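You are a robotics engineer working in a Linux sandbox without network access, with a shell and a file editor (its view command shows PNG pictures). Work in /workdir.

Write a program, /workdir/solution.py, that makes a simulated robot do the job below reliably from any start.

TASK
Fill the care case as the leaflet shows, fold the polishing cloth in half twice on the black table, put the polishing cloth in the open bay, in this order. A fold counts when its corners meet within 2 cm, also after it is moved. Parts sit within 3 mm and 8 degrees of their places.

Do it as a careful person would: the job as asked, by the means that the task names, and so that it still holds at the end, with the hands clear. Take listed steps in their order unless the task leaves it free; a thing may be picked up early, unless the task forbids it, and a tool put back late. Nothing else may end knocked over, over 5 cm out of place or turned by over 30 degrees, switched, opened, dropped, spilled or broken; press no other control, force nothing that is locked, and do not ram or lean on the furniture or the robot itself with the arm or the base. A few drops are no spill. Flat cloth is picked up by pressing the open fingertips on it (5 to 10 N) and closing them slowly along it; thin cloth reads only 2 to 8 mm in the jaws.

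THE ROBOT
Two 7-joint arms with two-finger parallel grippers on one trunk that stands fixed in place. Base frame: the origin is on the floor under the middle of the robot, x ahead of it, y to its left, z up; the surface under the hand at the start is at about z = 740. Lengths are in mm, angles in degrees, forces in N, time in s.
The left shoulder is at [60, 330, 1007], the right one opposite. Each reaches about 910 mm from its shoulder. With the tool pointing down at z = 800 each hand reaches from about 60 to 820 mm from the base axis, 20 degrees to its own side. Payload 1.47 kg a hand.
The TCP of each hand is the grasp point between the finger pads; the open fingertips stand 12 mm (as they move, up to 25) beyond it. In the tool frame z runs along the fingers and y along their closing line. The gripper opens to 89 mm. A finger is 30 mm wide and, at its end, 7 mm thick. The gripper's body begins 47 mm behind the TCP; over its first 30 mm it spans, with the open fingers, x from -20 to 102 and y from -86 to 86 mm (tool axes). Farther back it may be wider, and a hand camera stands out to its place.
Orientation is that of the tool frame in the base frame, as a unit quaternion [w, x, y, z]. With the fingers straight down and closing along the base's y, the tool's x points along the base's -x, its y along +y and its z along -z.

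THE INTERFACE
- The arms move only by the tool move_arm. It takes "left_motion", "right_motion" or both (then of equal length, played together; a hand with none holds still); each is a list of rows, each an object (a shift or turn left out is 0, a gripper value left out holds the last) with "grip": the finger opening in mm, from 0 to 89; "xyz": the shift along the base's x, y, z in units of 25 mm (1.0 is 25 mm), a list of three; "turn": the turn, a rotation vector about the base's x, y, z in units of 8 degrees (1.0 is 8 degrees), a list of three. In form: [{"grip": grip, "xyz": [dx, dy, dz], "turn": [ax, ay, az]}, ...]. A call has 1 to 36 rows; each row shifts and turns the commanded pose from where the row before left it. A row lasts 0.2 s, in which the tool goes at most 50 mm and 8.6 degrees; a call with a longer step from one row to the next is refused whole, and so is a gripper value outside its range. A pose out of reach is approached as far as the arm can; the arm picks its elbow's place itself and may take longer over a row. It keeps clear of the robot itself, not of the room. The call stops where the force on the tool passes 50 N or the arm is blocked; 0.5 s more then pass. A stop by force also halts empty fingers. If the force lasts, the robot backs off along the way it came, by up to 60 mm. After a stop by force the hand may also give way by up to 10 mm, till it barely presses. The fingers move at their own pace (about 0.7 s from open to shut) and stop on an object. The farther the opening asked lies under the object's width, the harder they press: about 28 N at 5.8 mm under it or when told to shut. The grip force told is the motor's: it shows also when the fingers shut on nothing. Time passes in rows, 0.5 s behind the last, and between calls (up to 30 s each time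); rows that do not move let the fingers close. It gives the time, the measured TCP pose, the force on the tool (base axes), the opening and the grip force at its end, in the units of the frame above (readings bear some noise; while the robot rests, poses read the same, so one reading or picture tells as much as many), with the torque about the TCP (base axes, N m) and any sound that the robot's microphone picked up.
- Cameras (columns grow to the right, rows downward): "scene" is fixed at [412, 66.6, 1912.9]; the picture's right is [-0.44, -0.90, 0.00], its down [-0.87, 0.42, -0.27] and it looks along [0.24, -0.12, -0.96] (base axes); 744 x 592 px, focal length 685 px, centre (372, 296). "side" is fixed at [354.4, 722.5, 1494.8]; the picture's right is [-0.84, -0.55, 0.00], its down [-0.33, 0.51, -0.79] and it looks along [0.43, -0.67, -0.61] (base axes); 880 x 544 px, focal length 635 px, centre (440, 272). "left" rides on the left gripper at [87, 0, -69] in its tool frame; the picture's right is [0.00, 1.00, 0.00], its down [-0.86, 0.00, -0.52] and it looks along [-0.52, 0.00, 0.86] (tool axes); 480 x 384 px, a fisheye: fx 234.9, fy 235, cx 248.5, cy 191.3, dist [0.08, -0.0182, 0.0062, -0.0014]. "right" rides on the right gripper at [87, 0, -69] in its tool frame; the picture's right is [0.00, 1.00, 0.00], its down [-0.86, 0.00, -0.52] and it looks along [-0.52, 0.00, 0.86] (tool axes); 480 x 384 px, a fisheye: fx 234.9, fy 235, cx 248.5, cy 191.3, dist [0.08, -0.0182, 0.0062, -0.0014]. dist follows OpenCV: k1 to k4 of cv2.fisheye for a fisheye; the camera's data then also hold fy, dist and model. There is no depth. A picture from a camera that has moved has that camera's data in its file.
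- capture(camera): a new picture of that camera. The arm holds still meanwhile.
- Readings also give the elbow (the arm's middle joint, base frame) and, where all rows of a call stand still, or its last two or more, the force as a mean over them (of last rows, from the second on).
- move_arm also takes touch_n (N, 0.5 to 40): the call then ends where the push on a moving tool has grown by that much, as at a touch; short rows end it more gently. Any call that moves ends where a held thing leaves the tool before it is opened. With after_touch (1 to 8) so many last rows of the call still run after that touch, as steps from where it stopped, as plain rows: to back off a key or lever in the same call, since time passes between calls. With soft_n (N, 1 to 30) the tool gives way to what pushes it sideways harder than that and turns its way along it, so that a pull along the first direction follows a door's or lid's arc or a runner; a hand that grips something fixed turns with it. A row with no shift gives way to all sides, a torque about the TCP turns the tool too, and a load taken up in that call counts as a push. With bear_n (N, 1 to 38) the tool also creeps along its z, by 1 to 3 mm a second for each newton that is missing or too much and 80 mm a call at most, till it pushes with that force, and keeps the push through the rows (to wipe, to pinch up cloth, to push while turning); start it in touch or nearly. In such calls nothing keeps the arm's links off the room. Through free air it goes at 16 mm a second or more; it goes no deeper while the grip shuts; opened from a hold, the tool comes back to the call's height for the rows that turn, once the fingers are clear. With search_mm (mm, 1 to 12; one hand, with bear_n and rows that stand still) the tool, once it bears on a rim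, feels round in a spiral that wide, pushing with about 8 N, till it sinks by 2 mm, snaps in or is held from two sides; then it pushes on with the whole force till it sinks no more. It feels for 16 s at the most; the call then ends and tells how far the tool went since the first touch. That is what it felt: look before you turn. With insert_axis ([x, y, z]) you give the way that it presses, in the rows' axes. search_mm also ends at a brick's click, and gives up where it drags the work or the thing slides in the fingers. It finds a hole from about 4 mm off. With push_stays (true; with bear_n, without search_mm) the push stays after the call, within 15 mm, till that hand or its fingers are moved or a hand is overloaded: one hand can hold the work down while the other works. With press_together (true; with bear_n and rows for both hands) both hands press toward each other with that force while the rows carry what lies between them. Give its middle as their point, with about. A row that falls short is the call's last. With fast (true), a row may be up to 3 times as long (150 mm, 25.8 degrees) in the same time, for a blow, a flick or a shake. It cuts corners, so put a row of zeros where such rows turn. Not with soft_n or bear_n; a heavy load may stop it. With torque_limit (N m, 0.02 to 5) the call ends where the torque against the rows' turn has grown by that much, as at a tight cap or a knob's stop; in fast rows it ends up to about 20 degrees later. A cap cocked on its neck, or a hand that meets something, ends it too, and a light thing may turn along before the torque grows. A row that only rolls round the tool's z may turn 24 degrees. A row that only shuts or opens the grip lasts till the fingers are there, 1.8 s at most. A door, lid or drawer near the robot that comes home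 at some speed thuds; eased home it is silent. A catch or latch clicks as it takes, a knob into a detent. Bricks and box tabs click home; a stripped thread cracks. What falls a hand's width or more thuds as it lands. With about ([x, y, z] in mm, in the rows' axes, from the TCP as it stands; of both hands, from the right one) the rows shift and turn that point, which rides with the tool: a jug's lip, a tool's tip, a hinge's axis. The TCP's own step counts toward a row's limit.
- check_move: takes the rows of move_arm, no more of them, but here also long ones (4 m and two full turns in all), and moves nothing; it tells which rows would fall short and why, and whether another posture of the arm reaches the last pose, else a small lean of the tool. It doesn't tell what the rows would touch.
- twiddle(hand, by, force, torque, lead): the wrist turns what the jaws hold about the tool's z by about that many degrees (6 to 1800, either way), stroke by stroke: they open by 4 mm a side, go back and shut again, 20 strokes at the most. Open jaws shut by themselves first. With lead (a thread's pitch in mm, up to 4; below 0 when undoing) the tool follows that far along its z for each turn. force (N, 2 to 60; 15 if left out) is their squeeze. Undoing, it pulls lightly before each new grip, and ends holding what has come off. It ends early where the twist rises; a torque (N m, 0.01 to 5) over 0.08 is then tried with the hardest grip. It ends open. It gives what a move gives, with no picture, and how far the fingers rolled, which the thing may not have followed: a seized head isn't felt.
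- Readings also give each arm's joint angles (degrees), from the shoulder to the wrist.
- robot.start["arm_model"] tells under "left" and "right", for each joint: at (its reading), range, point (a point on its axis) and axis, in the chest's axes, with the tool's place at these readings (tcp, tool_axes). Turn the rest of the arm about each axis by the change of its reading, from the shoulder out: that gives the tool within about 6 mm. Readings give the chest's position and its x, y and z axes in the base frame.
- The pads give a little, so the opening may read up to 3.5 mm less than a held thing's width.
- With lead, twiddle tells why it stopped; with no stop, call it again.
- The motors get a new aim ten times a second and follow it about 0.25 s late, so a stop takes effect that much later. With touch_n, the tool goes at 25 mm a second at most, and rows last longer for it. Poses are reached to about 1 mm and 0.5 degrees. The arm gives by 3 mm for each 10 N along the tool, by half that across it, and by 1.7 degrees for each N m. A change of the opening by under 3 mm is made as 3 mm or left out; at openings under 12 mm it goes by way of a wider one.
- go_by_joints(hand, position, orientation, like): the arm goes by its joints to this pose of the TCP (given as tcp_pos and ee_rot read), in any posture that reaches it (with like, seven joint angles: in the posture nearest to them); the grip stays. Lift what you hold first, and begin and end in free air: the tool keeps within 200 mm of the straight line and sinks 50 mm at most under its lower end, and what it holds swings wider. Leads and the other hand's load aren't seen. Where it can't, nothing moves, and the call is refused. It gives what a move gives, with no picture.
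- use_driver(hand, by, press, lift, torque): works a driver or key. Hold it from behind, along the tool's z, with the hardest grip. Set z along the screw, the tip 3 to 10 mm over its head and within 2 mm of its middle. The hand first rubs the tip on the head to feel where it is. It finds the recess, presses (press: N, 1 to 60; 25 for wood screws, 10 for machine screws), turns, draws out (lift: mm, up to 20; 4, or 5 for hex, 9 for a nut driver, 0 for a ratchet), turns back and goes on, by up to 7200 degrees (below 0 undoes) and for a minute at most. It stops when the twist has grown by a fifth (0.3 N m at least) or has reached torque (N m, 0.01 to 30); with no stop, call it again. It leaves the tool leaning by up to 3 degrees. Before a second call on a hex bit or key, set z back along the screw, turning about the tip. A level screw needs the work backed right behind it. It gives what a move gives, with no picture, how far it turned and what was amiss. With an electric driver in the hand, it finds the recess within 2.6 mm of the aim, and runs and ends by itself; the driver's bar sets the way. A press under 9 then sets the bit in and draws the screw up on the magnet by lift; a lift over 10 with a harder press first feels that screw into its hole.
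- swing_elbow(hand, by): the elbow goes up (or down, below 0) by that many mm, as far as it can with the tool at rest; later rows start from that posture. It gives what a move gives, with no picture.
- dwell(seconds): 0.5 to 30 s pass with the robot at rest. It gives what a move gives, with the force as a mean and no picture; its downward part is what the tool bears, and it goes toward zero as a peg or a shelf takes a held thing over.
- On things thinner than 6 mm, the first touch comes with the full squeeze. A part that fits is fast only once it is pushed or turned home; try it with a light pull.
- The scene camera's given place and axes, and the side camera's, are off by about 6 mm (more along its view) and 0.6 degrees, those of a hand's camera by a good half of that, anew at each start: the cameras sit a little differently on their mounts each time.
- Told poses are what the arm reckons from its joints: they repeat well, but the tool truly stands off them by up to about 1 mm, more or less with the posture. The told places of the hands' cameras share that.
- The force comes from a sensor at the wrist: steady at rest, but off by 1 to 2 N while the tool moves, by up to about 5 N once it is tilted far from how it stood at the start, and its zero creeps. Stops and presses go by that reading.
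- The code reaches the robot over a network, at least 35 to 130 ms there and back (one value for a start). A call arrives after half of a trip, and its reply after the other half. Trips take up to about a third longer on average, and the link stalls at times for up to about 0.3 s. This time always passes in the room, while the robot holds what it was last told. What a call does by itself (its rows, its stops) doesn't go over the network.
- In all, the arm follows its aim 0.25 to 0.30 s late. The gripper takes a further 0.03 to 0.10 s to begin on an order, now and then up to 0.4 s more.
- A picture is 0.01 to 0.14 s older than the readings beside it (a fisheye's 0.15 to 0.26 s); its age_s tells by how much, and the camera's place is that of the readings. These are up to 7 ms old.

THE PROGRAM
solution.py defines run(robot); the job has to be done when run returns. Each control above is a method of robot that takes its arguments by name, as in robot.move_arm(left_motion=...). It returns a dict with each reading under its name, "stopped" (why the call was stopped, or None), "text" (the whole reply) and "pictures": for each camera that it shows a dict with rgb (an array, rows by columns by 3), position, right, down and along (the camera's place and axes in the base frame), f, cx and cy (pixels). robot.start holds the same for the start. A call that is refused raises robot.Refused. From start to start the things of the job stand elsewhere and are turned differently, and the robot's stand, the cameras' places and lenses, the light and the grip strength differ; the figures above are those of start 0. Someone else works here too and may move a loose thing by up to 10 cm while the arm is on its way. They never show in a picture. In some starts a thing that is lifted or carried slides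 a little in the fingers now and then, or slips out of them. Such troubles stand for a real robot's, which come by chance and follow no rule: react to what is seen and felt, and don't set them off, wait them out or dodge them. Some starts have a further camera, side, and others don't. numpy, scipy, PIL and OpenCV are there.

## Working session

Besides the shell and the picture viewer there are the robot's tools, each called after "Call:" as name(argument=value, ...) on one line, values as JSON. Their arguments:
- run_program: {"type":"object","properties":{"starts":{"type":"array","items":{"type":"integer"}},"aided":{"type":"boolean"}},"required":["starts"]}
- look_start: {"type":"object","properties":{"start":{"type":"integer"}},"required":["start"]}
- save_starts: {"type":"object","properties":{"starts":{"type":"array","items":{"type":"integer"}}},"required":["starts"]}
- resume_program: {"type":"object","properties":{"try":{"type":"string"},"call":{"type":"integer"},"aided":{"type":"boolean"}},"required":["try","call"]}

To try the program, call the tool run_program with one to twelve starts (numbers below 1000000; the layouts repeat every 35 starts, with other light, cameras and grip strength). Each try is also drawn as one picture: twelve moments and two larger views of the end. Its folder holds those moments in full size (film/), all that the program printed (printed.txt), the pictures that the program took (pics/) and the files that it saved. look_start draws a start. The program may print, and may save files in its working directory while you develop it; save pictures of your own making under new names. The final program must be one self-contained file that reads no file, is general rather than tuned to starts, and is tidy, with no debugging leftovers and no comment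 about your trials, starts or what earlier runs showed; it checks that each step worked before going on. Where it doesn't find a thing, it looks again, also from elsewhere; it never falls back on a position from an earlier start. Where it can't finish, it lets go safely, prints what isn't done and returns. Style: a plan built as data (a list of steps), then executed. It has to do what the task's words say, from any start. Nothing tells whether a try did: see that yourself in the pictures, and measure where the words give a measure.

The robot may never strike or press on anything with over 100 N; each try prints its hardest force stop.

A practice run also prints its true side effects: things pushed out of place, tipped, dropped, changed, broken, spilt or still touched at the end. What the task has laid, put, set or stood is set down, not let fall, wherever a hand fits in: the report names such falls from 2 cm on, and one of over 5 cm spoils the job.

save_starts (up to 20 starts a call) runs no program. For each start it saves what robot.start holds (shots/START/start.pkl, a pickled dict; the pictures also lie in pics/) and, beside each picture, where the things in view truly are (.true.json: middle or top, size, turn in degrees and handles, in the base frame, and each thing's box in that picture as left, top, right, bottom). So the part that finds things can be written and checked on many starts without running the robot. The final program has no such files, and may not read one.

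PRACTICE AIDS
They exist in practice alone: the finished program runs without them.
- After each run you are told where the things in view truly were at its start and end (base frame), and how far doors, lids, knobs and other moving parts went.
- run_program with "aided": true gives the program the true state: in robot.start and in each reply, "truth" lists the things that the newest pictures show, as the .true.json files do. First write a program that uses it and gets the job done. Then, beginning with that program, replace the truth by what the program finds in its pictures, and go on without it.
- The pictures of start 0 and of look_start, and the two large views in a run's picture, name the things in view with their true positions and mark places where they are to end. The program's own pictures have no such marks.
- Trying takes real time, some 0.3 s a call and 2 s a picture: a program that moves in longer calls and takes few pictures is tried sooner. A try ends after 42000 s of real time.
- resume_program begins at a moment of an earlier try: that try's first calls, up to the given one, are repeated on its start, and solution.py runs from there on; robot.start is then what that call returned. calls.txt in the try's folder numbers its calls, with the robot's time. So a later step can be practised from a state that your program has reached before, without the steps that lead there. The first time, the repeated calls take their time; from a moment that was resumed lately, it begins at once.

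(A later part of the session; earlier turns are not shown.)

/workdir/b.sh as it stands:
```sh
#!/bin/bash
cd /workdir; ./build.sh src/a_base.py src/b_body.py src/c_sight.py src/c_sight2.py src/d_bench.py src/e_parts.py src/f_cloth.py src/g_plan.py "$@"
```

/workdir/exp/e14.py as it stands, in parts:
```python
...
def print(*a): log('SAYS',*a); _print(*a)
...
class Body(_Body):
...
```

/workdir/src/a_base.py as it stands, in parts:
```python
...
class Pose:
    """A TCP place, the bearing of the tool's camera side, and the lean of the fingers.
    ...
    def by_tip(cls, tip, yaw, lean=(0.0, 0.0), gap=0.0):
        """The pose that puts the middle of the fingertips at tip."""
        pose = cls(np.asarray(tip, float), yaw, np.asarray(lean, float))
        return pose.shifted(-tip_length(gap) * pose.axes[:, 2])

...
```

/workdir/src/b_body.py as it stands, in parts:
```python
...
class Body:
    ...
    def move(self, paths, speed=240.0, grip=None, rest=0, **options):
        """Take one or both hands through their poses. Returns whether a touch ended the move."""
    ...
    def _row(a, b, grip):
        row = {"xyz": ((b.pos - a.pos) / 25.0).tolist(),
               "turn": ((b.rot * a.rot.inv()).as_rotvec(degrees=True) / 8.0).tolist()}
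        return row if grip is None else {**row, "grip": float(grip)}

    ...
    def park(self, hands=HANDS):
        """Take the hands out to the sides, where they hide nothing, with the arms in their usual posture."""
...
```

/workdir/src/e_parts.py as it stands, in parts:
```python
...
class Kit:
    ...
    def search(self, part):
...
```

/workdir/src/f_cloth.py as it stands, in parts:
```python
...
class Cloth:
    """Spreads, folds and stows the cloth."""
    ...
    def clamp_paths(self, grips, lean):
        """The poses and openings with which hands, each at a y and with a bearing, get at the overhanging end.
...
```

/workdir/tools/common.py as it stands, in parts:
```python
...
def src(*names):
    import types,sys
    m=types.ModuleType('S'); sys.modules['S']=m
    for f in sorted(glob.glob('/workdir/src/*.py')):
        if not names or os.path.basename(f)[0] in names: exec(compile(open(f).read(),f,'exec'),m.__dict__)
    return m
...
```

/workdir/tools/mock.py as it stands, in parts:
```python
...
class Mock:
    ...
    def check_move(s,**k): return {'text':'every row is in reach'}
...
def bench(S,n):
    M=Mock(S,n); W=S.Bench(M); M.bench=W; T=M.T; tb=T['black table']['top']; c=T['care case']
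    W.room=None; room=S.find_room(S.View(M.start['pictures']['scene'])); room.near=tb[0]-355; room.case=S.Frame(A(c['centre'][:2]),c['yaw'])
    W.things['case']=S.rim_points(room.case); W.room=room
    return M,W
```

View /workdir/view/a.png

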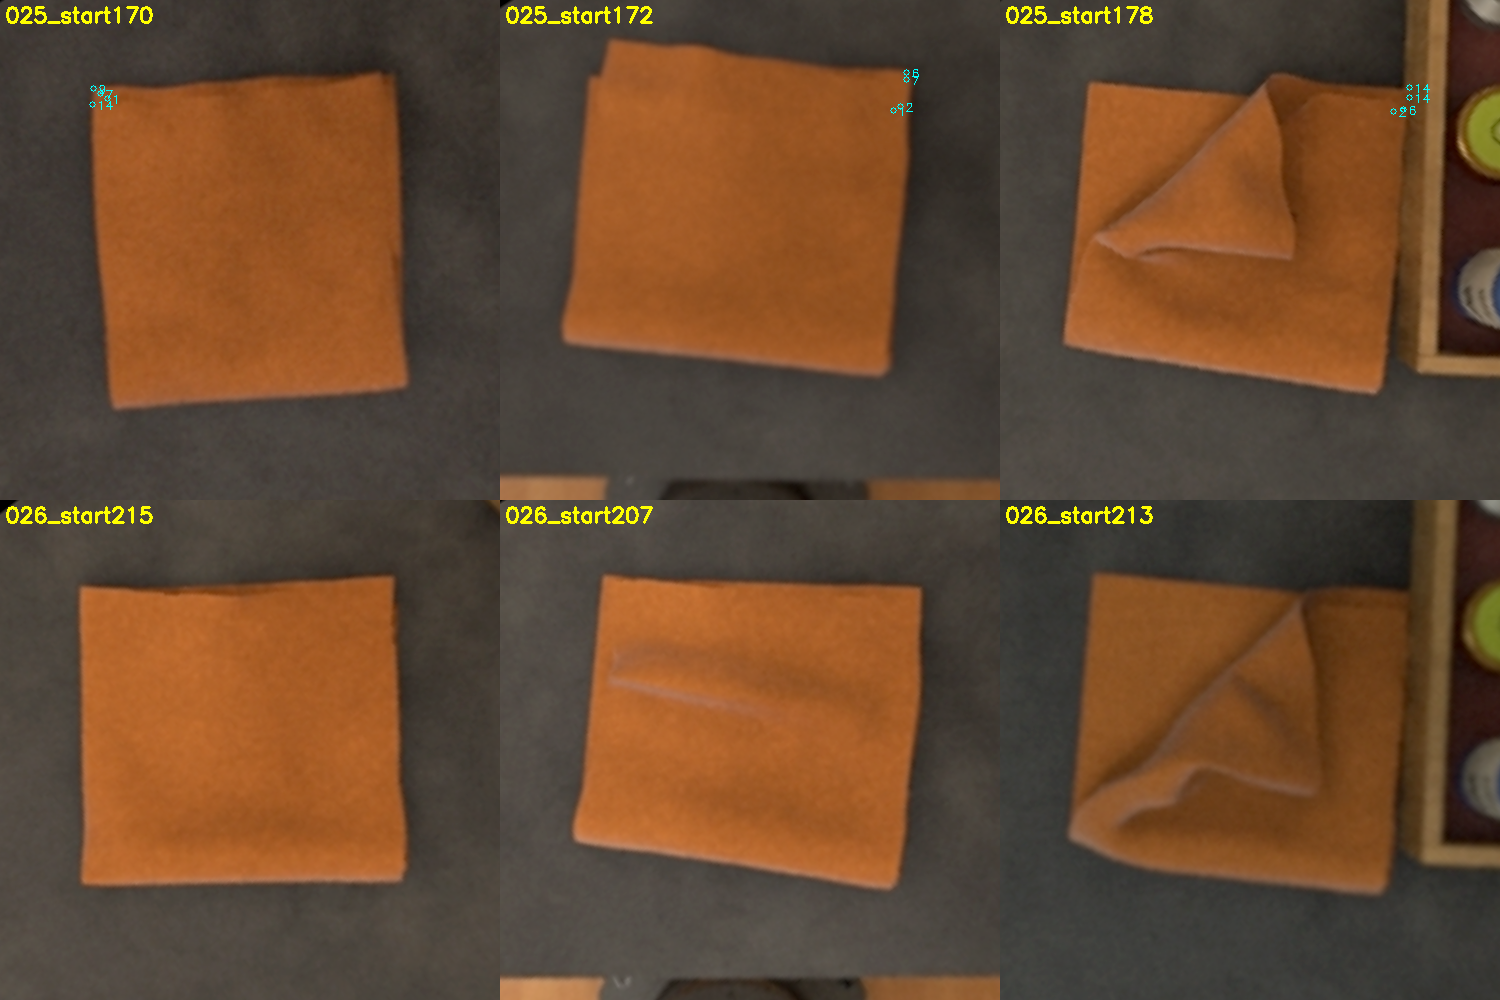

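```bash
cd /workdir; grep -h -E '^(LEAN|CLAMP)' runs/025_start178/log.txt runs/026_start213/log.txt runs/024_start143/log.txt | cut -c1-120; echo; grep -E '^CLAMP' runs/02[3456]_*/log.txt | grep -v ', 32)' | cut -c1-150; cd tools; cat > t_lane.py <<'E'
from mock import *
S=src()
for n in range(35):
    M,W=bench(S,n); C=S.Cloth(W); tb=M.T['black table']['top']; c=M.T['care case']; rim=W.things['case']
    print(n,round(W.room.near),'lane',round(C.lane),'table y',tb[1],'case',c['centre'][:2],c['yaw'],'rim x',round(rim[:,0].min()),'ymax',round(rim[:,1].max()))
E
python t_lane.py | sort -k2,2n -k4,4n | head -20; cat ../exp/e12.py | head -40; cat ../runs/021*/log.txt | cut -c1-400 | tail -40
```

```text
LEAN 14 ['left', 'right']
LEAN 32 ['right']
CLAMP (1, 32) {'right': ([38, 90], 2.7)} [[266, -83, 6], [-18, -69, 31], [-21, -68, 24], [264, -80, 3]]
LEAN 32 ['right']
LEAN 32 ['right']
CLAMP (0, 32) {'right': ([133, 90], 4.9)} [[-9, 87, 15], [-12, 91, 26], [-11, 87, 26], [-7, 84, 11]]
LEAN 14 ['left', 'right']
LEAN 32 ['right']
CLAMP (1, 32) {'right': ([40, 90], 2.4)}
LEAN 32 ['right']
LEAN 32 ['right']
CLAMP (0, 32) {'right': ([128, 90], 8.4)}
LEAN 0.0 ['left', 'right']
LEAN 32.0 ['right']
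CLAMP (1, 32.0) {'right': ([123, 90], 2.7)} [[-17, 79, 33], [264, 90, 3], [268, 87, 1], [-20, 76, 18]]
LEAN 32.0 ['right']
LEAN 32.0 ['right']
CLAMP (0, 32.0) {'right': ([32, -90], 5.7)} [[-18, -74, 30], [-10, -70, 16], [-11, -67, 17], [-8, -77, 23]]

runs/023_start13/log.txt:CLAMP (0, 32.0) {'right': ([14, 90], 3.2)} [[-23, 77, 22], [270, 81, 2], [274, 77, 1], [-22, 74, 10]]
runs/023_start13/log.txt:CLAMP (0, 32.0) {'right': ([-48, 90], 4.9)} [[-11, -75, 24], [-14, -73, 27], [-15, -71, 26], [-3, -82, 14]]
runs/023_start18/log.txt:CLAMP (1, 32.0) {'right': ([81, 90], 2.7)} [[271, 82, 1], [-23, 70, 8], [-24, 76, 25], [262, 85, 1]]
runs/023_start18/log.txt:CLAMP (0, 32.0) {'right': ([17, 90], 6.7)} [[-17, -79, 11], [-5, -74, 23], [-19, -73, 27], [-12, -81, 9]]
runs/023_start21/log.txt:CLAMP (0, 32.0) {'right': ([-2, 90], 3.2)} [[-22, 76, 22], [269, 80, 3], [275, 77, 1], [-17, 72, 15]]
runs/023_start21/log.txt:CLAMP (0, 32.0) {'right': ([-41, 90], 4.4)} [[-14, -72, 28], [-17, -75, 24], [-24, -70, 19], [-5, -75, 16]]
runs/023_start3/log.txt:CLAMP (1, 20.0) {'right': ([201, 90], 3.6)} [[-17, 77, 27], [266, 80, 4], [274, 77, 1], [-14, 75, 14]]
runs/023_start49/log.txt:CLAMP (0, 32.0) {'left': ([60, 90], 2.9), 'right': ([-60, -90], 2.9)} [[273, 78, 1], [-12, 75, 23], [-15, 74, 31], [266, 78, 
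runs/023_start57/log.txt:CLAMP (0, 32.0) {'left': ([60, 90], 2.9), 'right': ([-60, -90], 2.9)} [[271, 75, 1], [-13, 75, 24], [-15, 75, 29], [268, 77, 
runs/023_start57/log.txt:CLAMP (0, 32.0) {'right': ([-40, 90], 4.3)} [[-23, -66, 17], [-6, -69, 30], [-8, -69, 32], [-18, -72, 24]]
runs/024_start140/log.txt:CLAMP (0, 32.0) {'left': ([58, 90], 2.9), 'right': ([-62, -90], 2.9)} [[-16, 64, 26], [-15, 66, 27], [286, 73, 6], [286, 74,
runs/024_start140/log.txt:CLAMP (0, 32.0) {'right': ([-39, -90], 5.5)} [[-10, -69, 33], [-13, -71, 32], [-8, -73, 27], [-15, -75, 17]]
runs/024_start143/log.txt:CLAMP (1, 32.0) {'right': ([123, 90], 2.7)} [[-17, 79, 33], [264, 90, 3], [268, 87, 1], [-20, 76, 18]]
runs/024_start143/log.txt:CLAMP (0, 32.0) {'right': ([32, -90], 5.7)} [[-18, -74, 30], [-10, -70, 16], [-11, -67, 17], [-8, -77, 23]]
runs/024_start145/log.txt:CLAMP (0, 32.0) {'left': ([60, 90], 3.2), 'right': ([-60, -90], 2.9)} [[-14, 76, 25], [270, 78, 2], [274, 75, 1], [-10, 77, 
runs/024_start145/log.txt:CLAMP (0, 32.0) {'right': ([-45, 90], 8.0)} [[-18, -78, 13], [-20, -76, 12], [-21, -74, 14], [-6, -81, 8]]
runs/024_start147/log.txt:CLAMP (0, 32.0) {'left': ([62, 90], 3.1), 'right': ([-58, -90], 2.8)} [[-15, 80, 26], [265, 70, 16], [275, 74, 5], [-12, 79,
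runs/024_start147/log.txt:CLAMP (0, 32.0) {'right': ([-41, -90], 4.9)} [[-19, -73, 31], [-18, -71, 27], [-21, -69, 21], [-11, -76, 23]]
runs/024_start149/log.txt:CLAMP (0, 32.0) {'left': ([88, 90], 2.9), 'right': ([-32, -90], 2.9)} [[287, 75, 1], [282, 70, 18], [-17, 64, 30], [-16, 64,
runs/024_start149/log.txt:CLAMP (0, 32.0) {'right': ([-8, 90], 7.2)} [[-15, -70, 14], [-14, -69, 15], [-16, -69, 27], [-15, -72, 26]]
runs/024_start150/log.txt:CLAMP (0, 32.0) {'left': ([96, 90], 3.5), 'right': ([-24, -90], 2.8)} [[-14, 77, 26], [269, 78, 5], [272, 75, 4], [-12, 77, 
runs/024_start150/log.txt:CLAMP (0, 32.0) {'right': ([-12, 90], 4.5)} [[-12, -74, 31], [-15, -76, 25], [-14, -76, 16], [-6, -79, 21]]
runs/024_start152/log.txt:CLAMP (0, 32.0) {'left': ([58, 90], 2.7), 'right': ([-62, -90], 2.7)} [[-14, 74, 29], [267, 81, 3], [268, 77, 1], [-13, 73, 
runs/024_start152/log.txt:CLAMP (0, 32.0) {'right': ([-42, 90], 5.3)} [[-13, -75, 30], [-19, -75, 20], [-20, -70, 11], [-10, -76, 27]]
runs/024_start157/log.txt:CLAMP (0, 32.0) {'left': ([89, 90], 2.7), 'right': ([-31, -90], 2.7)} [[286, 78, 5], [288, 76, 1], [-15, 69, 26], [-16, 69, 
runs/024_start157/log.txt:CLAMP (0, 32.0) {'right': ([-7, 90], 6.6)} [[-17, -70, 16], [-18, -67, 11], [-18, -76, 24], [-21, -74, 22]]
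runs/024_start158/log.txt:CLAMP (0, 32.0) {'left': ([61, 90], 2.9), 'right': ([-59, -90], 2.9)} [[-13, 71, 25], [-15, 69, 29], [287, 77, 3], [288, 79,
runs/024_start158/log.txt:CLAMP (0, 32.0) {'right': ([-40, 90], 8.1)} [[-11, -71, 26], [-15, -69, 28], [-11, -72, 20], [-17, -74, 16]]
runs/024_start167/log.txt:CLAMP (0, 32.0) {'left': ([60, 90], 2.8), 'right': ([-60, -90], 2.8)} [[270, 79, 1], [-13, 75, 24], [-16, 76, 30], [265, 78,
runs/024_start167/log.txt:CLAMP (0, 32.0) {'right': ([-44, -90], 4.8)} [[-21, -75, 17], [-11, -73, 28], [-15, -72, 33], [-13, -77, 22]]
29 195 lane 0 table y -120.0 case [455.0, -385.0] -103.0 rim x 269 ymax -242
11 295 lane 0 table y -120.0 case [546.0, -489.0] 49.0 rim x 350 ymax -299
20 295 lane 0 table y -70.0 case [650.0, -338.0] -173.0 rim x 523 ymax -160
22 295 lane 0 table y -70.0 case [528.0, -340.0] 113.0 rim x 333 ymax -176
24 295 lane 0 table y 30.0 case [541.0, -327.0] 5.0 rim x 419 ymax -152
4 295 lane 0 table y -70.0 case [553.0, -411.0] 54.0 rim x 355 ymax -226
5 295 lane 0 table y 30.0 case [571.0, -311.0] 137.0 rim x 379 ymax -116
3 295 lane 76 table y 80.0 case [523.0, -184.0] -2.0 rim x 409 ymax -14
12 345 lane 0 table y -70.0 case [628.0, -441.0] 173.0 rim x 501 ymax -263
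13 345 lane 0 table y 30.0 case [631.0, -365.0] -139.0 rim x 441 ymax -169
14 345 lane 0 table y -120.0 case [563.0, -368.0] -73.0 rim x 373 ymax -216
16 345 lane 0 table y -20.0 case [647.0, -325.0] -101.0 rim x 463 ymax -187
18 345 lane 0 table y 30.0 case [626.0, -256.0] -55.0 rim x 428 ymax -72
21 345 lane 0 table y -120.0 case [668.0, -547.0] 53.0 rim x 470 ymax -361
28 345 lane 0 table y -20.0 case [576.0, -267.0] -78.0 rim x 391 ymax -127
30 345 lane 0 table y -70.0 case [574.0, -408.0] 21.0 rim x 414 ymax -214
33 345 lane 0 table y -70.0 case [603.0, -344.0] -175.0 rim x 481 ymax -169
6 345 lane 0 table y -70.0 case [561.0, -441.0] -163.0 rim x 409 ymax -251
1 395 lane 0 table y -20.0 case [668.0, -293.0] 107.0 rim x 478 ymax -141
19 395 lane 0 table y -120.0 case [640.0, -454.0] -2.0 rim x 526 ymax -284
def spread_(B):
    c=B.corners(); return r0([norm(c[i]-c[j]) for i,j in ((0,1),(1,2),(2,3),(3,0),(0,2),(1,3))])
def which(B,xy):
    d=np.linalg.norm(B.corners()[:,:2]-xy[:2],axis=1); return f"c{d.argmin()}/{d.min():.0f}"
def hs(B,g): return g and [f"{h[0]}:{which(B,x.pose.tip())} c{x.cost}{'+' if x.way>0 else '-'} l{norm(x.pose.lean):.0f}" for h,x in g.holds.items()]+list(g.aside)
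def state(B):
    t=B.T('polishing cloth'); return f"true {spread_(B)} open {t['lies_open']} top {t['top_z']} t{B.now['time']:.0f} r{time.time()-T0:.0f}"
wrapm(Cloth,'choose_grasp',lambda s,r:log('CHOSE',hs(s.body,r)))
wrapm(Cloth,'pinch',lambda s,r,p,*a:log('  PINCH',r0(a,1),[s.body.gap(h) for h in p]))
wrapm(Cloth,'hang',lambda s,r,t:log('HANG',round(r),[s.body.gap(h) for h in HANDS]))
wrapm(Cloth,'smooth',lambda s,r,t:log('SMOOTH',t))
wrapm(Cloth,'fetch',lambda s,r:log('FETCH'))
wrapm(Cloth,'clamp',lambda s,r,p,y:log('CLAMP lean',r,[s.body.gap(h) for h in p],r0(list(y.values())),r0(s.body.corners()-[s.bench.room.near,s.lane,740])))
wrapm(Cloth,'far_end',lambda s,r,*a:log('FAR',r0(r,1),r0(s.body.corners(),1),r0(s.body.aim['left'].tip())))
wrapm(Cloth,'overhangs',lambda s,r,*a:log('OVER',r,'near',round(s.bench.room.near,1),r0(s.sheet.vertices-[s.bench.room.near,s.lane]),r0(s.body.corners()[:,:2]-[s.bench.room.near,s.lane])))
wrapm(Cloth,'survey',lambda s,r,*a:log('SEEN',r0(r.sides),round(r.cover,2),state(s.body)))
wrapm(Sheet,'corners',lambda s,r:log('  CORNERS',[f"{which(BB,c.xy)}/s{c.score:.2f}" for c in sorted(r,key=lambda c:-c.score)[:5]]))
def attempt(C,f,*a):
    if time.time()-T0>LIMIT*(1 if f.__name__=='g' and 0 or f.__name__=='open_out' else 1.25): raise TimeoutError
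    try: f(*a); return True
    except Trouble as e:
        log('TROUBLE',f.__name__,e)
        try: C.let_go()
        except Trouble as e: log('TROUBLE2',e)
        return False
def profile(C,tag):
    B=C.body; c=np.array(B.T('polishing cloth')['centre'])
    pose=Pose(np.array([max(c[0]-20,400),c[1]+210,806.]),90.,np.array([0.,-42.]))
    try:
        B.move({'left':[pose.at_height(900),pose]},grip=OPEN,rest=2); B.look('left',tag)
    except Trouble as e: log('PROFILE',e)
def away(C):
    B=C.body
    if abs(B.aim['left'].lean[1])>30: B.move({'left':B.aim['left'].shifted([0,60,110])})
def rel(B,tag):
    c=B.corners(); log(tag,'rel',r0(c-c.mean(0)),'max',max(spread_(B)))
def pairs(B):
    c=B.corners(); k=np.argsort([norm(c[0]-c[j]) for j in range(4)]); o=[]
    for a,b in (k[:2],k[2:]):
        a,b=(a,b) if c[a][2]>c[b][2] else (b,a); o.append((int(c[a][1]),r0(c[a]-c[b])))
30 135 285 35 left hand would fall short: row 6, 7, 8 (row 6: the arm would meet the robot's body; short by 11.0 mm and 2.0 degrees; another posture of the arm reaches the last pose)
30 135 285 45 left hand would fall short: row 5, 6, 7, 8 (row 5: the arm would meet the robot's body; short by 11.0 mm and 3.0 degrees; another posture of the arm reaches the last pose)
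30 135 335 15 every row is in reach
30 135 335 25 left hand would fall short: row 8 (row 8: the arm would meet the robot's body; short by 15.0 mm and 3.0 degrees; another posture of the arm reaches the last pose)
30 135 335 35 left hand would fall short: row 6, 7, 8 (row 6: the arm would meet the robot's body; short by 13.0 mm and 4.0 degrees; another posture of the arm reaches the last pose)
30 135 335 45 left hand would fall short: row 5, 6, 7, 8 (row 5: the arm would meet the robot's body; short by 8.0 mm and 3.0 degrees; another posture of the arm reaches the last pose)
  [20.2 r108] experiment l [428.6,284.3,830.8] y90 l0 F[0.1,0.2,0.7] g88.7 J[-16,-6,23,148,4,37,94] r [429.4,16.1,829.7] y-90 l0 F[0.0,0.0,-0.3] g88.7 J[18,19,26,119,-12,45,141]  
150 135 185 15 left hand would fall short: row 5, 6, 7, 8 (row 5: the arm would meet the robot's body; short by 22.0 mm and 1.0 degrees; no clear posture reaches the last pose from here) | right hand would fall short: row 8 (row 8: the arm would meet the robot's body; short by 4.0 mm and 0.0 degrees; no clear posture reaches the last pose from here; it does with the tool turned by [-10.0, 11.0, -3
150 135 185 25 left hand would fall short: row 4, 5, 6, 7, 8 (row 4: the arm would meet the robot's body; short by 8.0 mm and 1.0 degrees; no clear posture reaches the last pose from here) | right hand would fall short: row 8 (row 8: the arm would meet the robot's body; short by 33.0 mm and 3.0 degrees; no clear posture reaches the last pose from here; it does with the tool turned by [0.0, 15.0, 0
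150 135 185 35 left hand would fall short: row 4, 5, 6, 7, 8 (row 4: joint 4 at its end (1 is at the shoulder); short by 22.0 mm and 3.0 degrees; no clear posture reaches the last pose from here) | right hand would fall short: row 7, 8 (row 7: the arm would meet the robot's body; short by 11.0 mm and 1.0 degrees; no clear posture reaches the last pose from here; it does with the tool turned by [0.
150 135 185 45 left hand would fall short: row 4, 5, 6, 7, 8 (row 4: joint 4 at its end (1 is at the shoulder); short by 34.0 mm and 6.0 degrees; no clear posture reaches the last pose from here) | right hand would fall short: row 7, 8 (row 7: the arm would meet the robot's body; short by 14.0 mm and 2.0 degrees; no clear posture reaches the last pose from here)
150 135 235 15 left hand would fall short: row 6, 7, 8 (row 6: the arm would meet the robot's body; short by 9.0 mm and 1.0 degrees; another posture of the arm reaches the last pose)
150 135 235 25 left hand would fall short: row 6, 7, 8 (row 6: joint 4 at its end (1 is at the shoulder); short by 27.0 mm and 3.0 degrees; no clear posture reaches the last pose from here; it does with the tool turned by [0.0, 15.0, 0.0] degrees about the base axes)
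150 135 235 35 left hand would fall short: row 5, 6, 7, 8 (row 5: the arm would meet the robot's body; short by 18.0 mm and 3.0 degrees; no clear posture reaches the last pose from here; it does with the tool turned by [0.0, 30.0, 0.0] degrees about the base axes)
150 135 235 45 left hand would fall short: row 5, 6, 7, 8 (row 5: the arm would meet the robot's body; short by 13.0 mm and 3.0 degrees; no clear posture reaches the last pose from here) | right hand would fall short: row 8 (row 8: the arm would meet the robot's body; short by 9.0 mm and 2.0 degrees; no clear posture reaches the last pose from here)
150 135 285 15 left hand would fall short: row 8 (row 8: the arm would meet the robot's body; short by 20.0 mm and 2.0 degrees; another posture of the arm reaches the last pose)
150 135 285 25 left hand would fall short: row 8 (row 8: joint 4, 7 at its end (1 is at the shoulder); short by 20.0 mm and 3.0 degrees; no clear posture reaches the last pose from here; it does with the tool turned by [14.0, 0.0, 6.0] degrees about the base axes)
150 135 285 35 left hand would fall short: row 7, 8 (row 7: joint 4, 7 at its end (1 is at the shoulder); short by 19.0 mm and 4.0 degrees; no clear posture reaches the last pose from here; it does with the tool turned by [0.0, 30.0, 0.0] degrees about the base axes)
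150 135 285 45 left hand would fall short: row 6, 7, 8 (row 6: joint 4, 7 at its end (1 is at the shoulder); short by 14.0 mm and 4.0 degrees; no clear posture reaches the last pose from here; it does with the tool turned by [0.0, 30.0, 0.0] degrees about the base axes)
150 135 335 15 every row is in reach
150 135 335 25 every row is in reach
150 135 335 35 left hand would fall short: row 8 (row 8: joint 4, 7 at its end (1 is at the shoulder); short by 7.0 mm and 2.0 degrees; another posture of the arm reaches the last pose)
150 135 335 45 left hand would fall short: row 7, 8 (row 7: joint 4, 7 at its end (1 is at the shoulder); short by 8.0 mm and 3.0 degrees; no clear posture reaches the last pose from here; it does with the tool turned by [0.0, 15.0, 0.0] degrees about the base axes)
  [22.4 r125] experiment l [428.3,354.5,830.5] y90 l0 F[0.0,0.1,0.0] g88.7 J[-20,-6,17,148,3,37,84] r [429.6,85.7,829.2] y-90 l0 F[-0.1,-0.2,-0.1] g88.7 J[26,28,25,106,-15,49,148]  
220 135 185 15 left hand would fall short: row 5, 6, 7, 8 (row 5: joint 4 at its end (1 is at the shoulder); short by 11.0 mm and 1.0 degrees; no clear posture reaches the last pose from here) | right hand would fall short: row 8 (row 8: the arm would meet the robot's body; short by 4.0 mm and 0.0 degrees; no clear posture reaches the last pose from here; it does with the tool turned by [-10.0, 11
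220 135 185 25 left hand would fall short: row 4, 5, 6, 7, 8 (row 4: joint 4 at its end (1 is at the shoulder); short by 10.0 mm and 1.0 degrees; no clear posture reaches the last pose from here) | right hand would fall short: row 8 (row 8: the arm would meet the robot's body; short by 33.0 mm and 3.0 degrees; no clear posture reaches the last pose from here; it does with the tool turned by [0.0, 
220 135 185 35 left hand would fall short: row 4, 5, 6, 7, 8 (row 4: joint 4 at its end (1 is at the shoulder); short by 11.0 mm and 1.0 degrees; no clear posture reaches the last pose from here) | right hand would fall short: row 7, 8 (row 7: the arm would meet the robot's body; short by 11.0 mm and 1.0 degrees; no clear posture reaches the last pose from here; it does with the tool turned by [0.
220 135 185 45 left hand would fall short: row 4, 5, 6, 7, 8 (row 4: joint 4 at its end (1 is at the shoulder); short by 23.0 mm and 4.0 degrees; no clear posture reaches the last pose from here) | right hand would fall short: row 7, 8 (row 7: the arm would meet the robot's body; short by 31.0 mm and 5.0 degrees; no clear posture reaches the last pose from here)
220 135 235 15 left hand would fall short: row 6, 7, 8 (row 6: the arm would meet the robot's body; short by 26.0 mm and 2.0 degrees; no clear posture reaches the last pose from here; it does with the tool turned by [0.0, 15.0, 0.0] degrees about the base axes)
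220 135 235 25 left hand would fall short: row 5, 6, 7, 8 (row 5: the arm would meet the robot's body; short by 9.0 mm and 1.0 degrees; no clear posture reaches the last pose from here; it does with the tool turned by [0.0, 15.0, 0.0] degrees about the base axes)
220 135 235 35 left hand would fall short: row 5, 6, 7, 8 (row 5: joint 4 at its end (1 is at the shoulder); short by 18.0 mm and 3.0 degrees; no clear posture reaches the last pose from here; it does with the tool turned by [0.0, 30.0, 0.0] degrees about the base axes) | right hand would fall short: row 8 (row 8: the arm would meet the robot's body; short by 13.0 mm and 2.0 degrees; another postu
220 135 235 45 left hand would fall short: row 5, 6, 7, 8 (row 5: the arm would meet the robot's body; short by 8.0 mm and 2.0 degrees; no clear posture reaches the last pose from here) | right hand would fall short: row 7, 8 (row 7: the arm would meet the robot's body; short by 17.0 mm and 4.0 degrees; no clear posture reaches the last pose from here)
220 135 285 15 left hand would fall short: row 8 (row 8: the arm would meet the robot's body; short by 20.0 mm and 2.0 degrees; another posture of the arm reaches the last pose)
220 135 285 25 left hand would fall short: row 8 (row 8: the arm would meet the robot's body; short by 10.0 mm and 2.0 degrees; no clear posture reaches the last pose from here; it does with the tool turned by [10.0, 11.0, 5.0] degrees about the base axes)
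220 135 285 35 left hand would fall short: row 7, 8 (row 7: the arm would meet the robot's body; short by 11.0 mm and 2.0 degrees; no clear posture reaches the last pose from here; it does with the tool turned by [-9.0, 11.0, -6.0] degrees about the base axes)
220 135 285 45 left hand would fall short: row 6, 7, 8 (row 6: the arm would meet the robot's body; short by 6.0 mm and 1.0 degrees; no clear posture reaches the last pose from here; it does with the tool turned by [0.0, 30.0, 0.0] degrees about the base axes) | right hand would fall short: row 8 (row 8: the arm would meet the robot's body; short by 22.0 mm and 6.0 degrees; another posture of the 
220 135 335 15 every row is in reach
220 135 335 25 every row is in reach
220 135 335 35 every row is in reach
220 135 335 45 left hand would fall short: row 8 (row 8: the arm would meet the robot's body; short by 11.0 mm and 4.0 degrees; no clear posture reaches the last pose from here; it does with the tool turned by [-8.0, 11.0, -7.0] degrees about the base axes) | right hand would fall short: row 8 (row 8: the arm would meet the robot's body; short by 7.0 mm and 2.0 degrees; another posture of the arm 
```

```bash
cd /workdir
cat > exp/p3.py <<'E'
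LOG=open('log.txt','w')
def log(*a): print(*a,file=LOG,flush=True)
def why(t):
    import re
    if 'fall short' not in t: return 'ok'
    m=re.search(r'\(row (\d+): ([^;]*); short by ([\d.]+)',t)
    return (f"{m[1]}{'B' if 'body' in m[2] else 'J'+''.join(re.findall(r'\d',m[2].split('(')[0])) if 'joint' in m[2] else m[2][:12]}{float(m[3]):.0f}" if m else t[:40])+('*' if 'another posture' in t else '')
def run(robot):
    B=Body(robot); B.park(); near=195.
    class R: pass
    C=Cloth.__new__(Cloth); C.bench=R(); C.bench.room=R(); C.bench.room.near=near
    for yaw in (90.,-90.):
        B.move({'right':Pose(np.array([380.,-60.,900.]),yaw)})
        for y in (-120,-60,0,60,120,200,300):
            o=[]
            for lean in (0,8,14,20,26,32):
                p=C.clamp_paths({'right':(y,yaw)},max(lean,5.1))[0]['right']
                p=[Pose.by_tip([near+60,y,820.],yaw)]+[p[k] for k in (1,3,5,-1)]
                t=robot.check_move(right_motion=[B._row(a,b,None) for a,b in zip([B.aim['right']]+p,p)])['text']
                o.append(why(t))
            log('fwd yaw',yaw,'y',y,o,B.now['right_joint angles'])
    for yaw in (0.,180.):
        B.move({'right':Pose(np.array([380.,-60.,900.]),yaw)})
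        for y in (-140,-75,0,75,150):
            o=[]
            for lean in (-32,-20,-12,0,12,20,32):
                p=[Pose.by_tip([near+60,y,820.],yaw),Pose.by_tip([near-16,y,770.],yaw,[0,lean]),Pose.by_tip([near-16,y,735.],yaw,[0,lean])]
                t=robot.check_move(right_motion=[B._row(a,b,None) for a,b in zip([B.aim['right']]+p,p)])['text']
                o.append(why(t))
            log('side yaw',yaw,'y',y,o)
    log(t)
E
./b.sh exp/p3.py; grep -n "near" runs/025_start169/log.txt | head -3;  grep -c . runs/025_start169/log.txt; grep -E "^(LEAN|SAYS|OVERH)" runs/025_start169/log.txt | head
```

```text
11:CASE [-0.8, -0.5] near 191.8 195.0
537:OVERHANGS [[-21, 71], [296, 76], [297, -70], [-20, -72]] true [[-17, 69, -6], [-15, 71, -1], [295, 74, 2], [294, 72, 1]] near 191.8
538:OVERHANGS [[-21, 71], [296, 76], [297, -70], [-20, -72]] true [[-17, 69, -6], [-15, 71, -1], [295, 74, 2], [294, 72, 1]] near 191.8
589
SAYS seat the drops vial: stopped in row 8 (left hand): the held thing left the tool; the commanded pose is now the measured one
SAYS spread the cloth: stopped in row 3 (right hand): the held thing left the tool; the commanded pose is now the measured one
OVERHANGS [[-21, 71], [296, 76], [297, -70], [-20, -72]] true [[-17, 69, -6], [-15, 71, -1], [295, 74, 2], [294, 72, 1]] near 191.8
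OVERHANGS [[-21, 71], [296, 76], [297, -70], [-20, -72]] true [[-17, 69, -6], [-15, 71, -1], [295, 74, 2], [294, 72, 1]] near 191.8
LEAN 0.0 ['left', 'right']
LEAN 0.0 ['right']
SAYS fold the cloth again: the table's edge is too close to the trunk
OVERHANGS [[-20, 72], [296, 76], [297, -70], [-20, -72]] true [[-17, 69, -6], [-15, 71, -1], [295, 74, 2], [294, 72, 1]] near 191.8
LEAN 0.0 ['left', 'right']
LEAN 0.0 ['right']
```

Call:
run_program(starts=[29], aided=true)

```text
start 29: the program ran to its end; ended at 51 s after 160 calls; force stops 0; side effects: none; picture: runs/027_start29/film.png
truly, at the start (base frame, mm): care case middle [455.0, -385.0, 760.0], turned -103.0 degrees; groove wash bottle middle [548.0, 383.0, 789.0], turned -123.0 degrees; stylus drops vial middle [467.0, 406.0, 770.0], turned -74.0 degrees; bubble level middle [366.0, 276.0, 756.0], turned -20.0 degrees; singles adapter middle [680.0, 269.0, 759.0], turned -86.0 degrees; tip putty pot middle [463.0, 169.0, 760.0], turned -116.0 degrees; groove brush middle [276.0, 227.0, 759.0], turned 131.0 degrees; polishing cloth middle [374.0, -26.0, 761.0], its own corners [[337.0, 88.0, 741.0], [346.0, -30.0, 741.0], [460.0, -72.0, 748.0], [310.0, -10.0, 741.0]], 24% lying open; black table top [550.0, -120.0, 740.0], turned -90.0 degrees; open bay top [396.0, -371.0, 748.0], turned -103.0 degrees; care kit leaflet middle [757.0, -151.0, 873.0], turned -91.0 degrees
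truly, at the end (base frame, mm): care case middle [455.0, -385.0, 760.0], turned -103.0 degrees; groove wash bottle middle [548.0, 383.0, 789.0], turned -123.0 degrees; stylus drops vial middle [467.0, 406.0, 770.0], turned -74.0 degrees; bubble level middle [366.0, 276.0, 756.0], turned -20.0 degrees; singles adapter middle [680.0, 269.0, 759.0], turned -86.0 degrees; tip putty pot middle [463.0, 169.0, 760.0], turned -116.0 degrees; groove brush middle [276.0, 227.0, 759.0], turned 131.0 degrees; polishing cloth middle [374.0, -26.0, 761.0], its own corners [[337.0, 88.0, 741.0], [346.0, -30.0, 741.0], [460.0, -72.0, 748.0], [310.0, -10.0, 741.0]], 24% lying open; black table top [550.0, -120.0, 740.0], turned -90.0 degrees; open bay top [396.0, -371.0, 748.0], turned -103.0 degrees; care kit leaflet middle [757.0, -151.0, 873.0], turned -91.0 degrees
```

```bash
cd /workdir; cat runs/027_start29/log.txt | tr -d "'"
```

```text
fwd yaw 90.0 y -120 [3B4*, 3B9*, 3B18*, 2B10, 3B36, 3B36] [39.7, -4.9, 0.4, 134.1, -0.1, 50.8, -49.8]
fwd yaw 90.0 y -60 [3B4*, 3B9*, 3B18*, 3B27, 3B35, 3B35] [39.7, -4.9, 0.4, 134.1, -0.1, 50.8, -49.8]
fwd yaw 90.0 y 0 [3B4*, 3B9*, 3B18*, 3B27, 3B36, 3B34] [39.7, -4.9, 0.4, 134.1, -0.1, 50.8, -49.8]
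fwd yaw 90.0 y 60 [3B4*, 3B9*, 3B18*, 3B27, 3B36, 3B34] [39.7, -4.9, 0.4, 134.1, -0.1, 50.8, -49.8]
fwd yaw 90.0 y 120 [3B4*, 3B9*, 3B18*, 3B27, 3B36, 3B34] [39.7, -4.9, 0.4, 134.1, -0.1, 50.8, -49.8]
fwd yaw 90.0 y 200 [3B4*, 3B9, 2the arm woul14, 2the arm woul28, 2the arm woul37, 2the arm woul43] [39.7, -4.9, 0.4, 134.1, -0.1, 50.8, -49.8]
fwd yaw 90.0 y 300 [2the arm woul21, 2the arm woul29, 2the arm woul40, 2the arm woul47, 2the arm woul51, 2the arm woul56] [39.7, -4.9, 0.4, 134.1, -0.1, 50.8, -49.8]
fwd yaw -90.0 y -120 [3B4*, 3B9*, 2B4*, 2B18, 2B28, 2B35] [29.6, -5.0, 10.3, 134.1, 1.2, 50.9, 129.3]
fwd yaw -90.0 y -60 [3B4*, 3B9*, 3B18*, 3B27, 2B9, 2B17] [29.6, -5.0, 10.3, 134.1, 1.2, 50.9, 129.3]
fwd yaw -90.0 y 0 [3B4*, 2J76*, 3B18*, 3B27, 3B36, 3B36] [29.6, -5.0, 10.3, 134.1, 1.2, 50.9, 129.3]
fwd yaw -90.0 y 60 [3B4*, 3B9*, 3B18*, 3B27, 3B37, 3B36] [29.6, -5.0, 10.3, 134.1, 1.2, 50.9, 129.3]
fwd yaw -90.0 y 120 [3B4*, 3B9*, 3B18*, 3B27, 3B36, 2B7] [29.6, -5.0, 10.3, 134.1, 1.2, 50.9, 129.3]
fwd yaw -90.0 y 200 [3B4*, 3B9, 2the arm woul14, 2the arm woul28, 2the arm woul37, 2the arm woul43] [29.6, -5.0, 10.3, 134.1, 1.2, 50.9, 129.3]
fwd yaw -90.0 y 300 [2the arm woul19, 2the arm woul28, 2the arm woul41, 2the arm woul48, 2the arm woul53, 2the arm woul58] [29.6, -5.0, 10.3, 134.1, 1.2, 50.9, 129.3]
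side yaw 0.0 y -140 [ok, ok, ok, ok, 2J421, 2J436, 2J450]
side yaw 0.0 y -75 [ok, ok, ok, ok, 3B4, 3B12*, 3B22]
side yaw 0.0 y 0 [ok, ok, ok, ok, 3B4*, ok, ok]
side yaw 0.0 y 75 [ok, ok, ok, ok, 3B4, 3B12, 3B22*]
side yaw 0.0 y 150 [2the arm woul12, ok, ok, ok, 3B4, ok, ok]
side yaw 180.0 y -140 [ok, ok, ok, ok, 2B21*, 2J437*, 2B50*]
side yaw 180.0 y -75 [ok, ok, ok, ok, ok, ok, ok]
side yaw 180.0 y 0 [ok, ok, ok, ok, ok, ok, ok]
side yaw 180.0 y 75 [ok, ok, ok, ok, ok, ok, ok]
side yaw 180.0 y 150 [2the arm woul13*, ok, ok, ok, ok, ok, 3B7]
right hand would fall short: row 3 (row 3: the arm would meet the robots body; short by 7.0 mm and 0.0 degrees; no clear posture reaches the last pose from here; it does with the tool turned by [15.0, 0.0, 0.0] degrees about the base axes)
```

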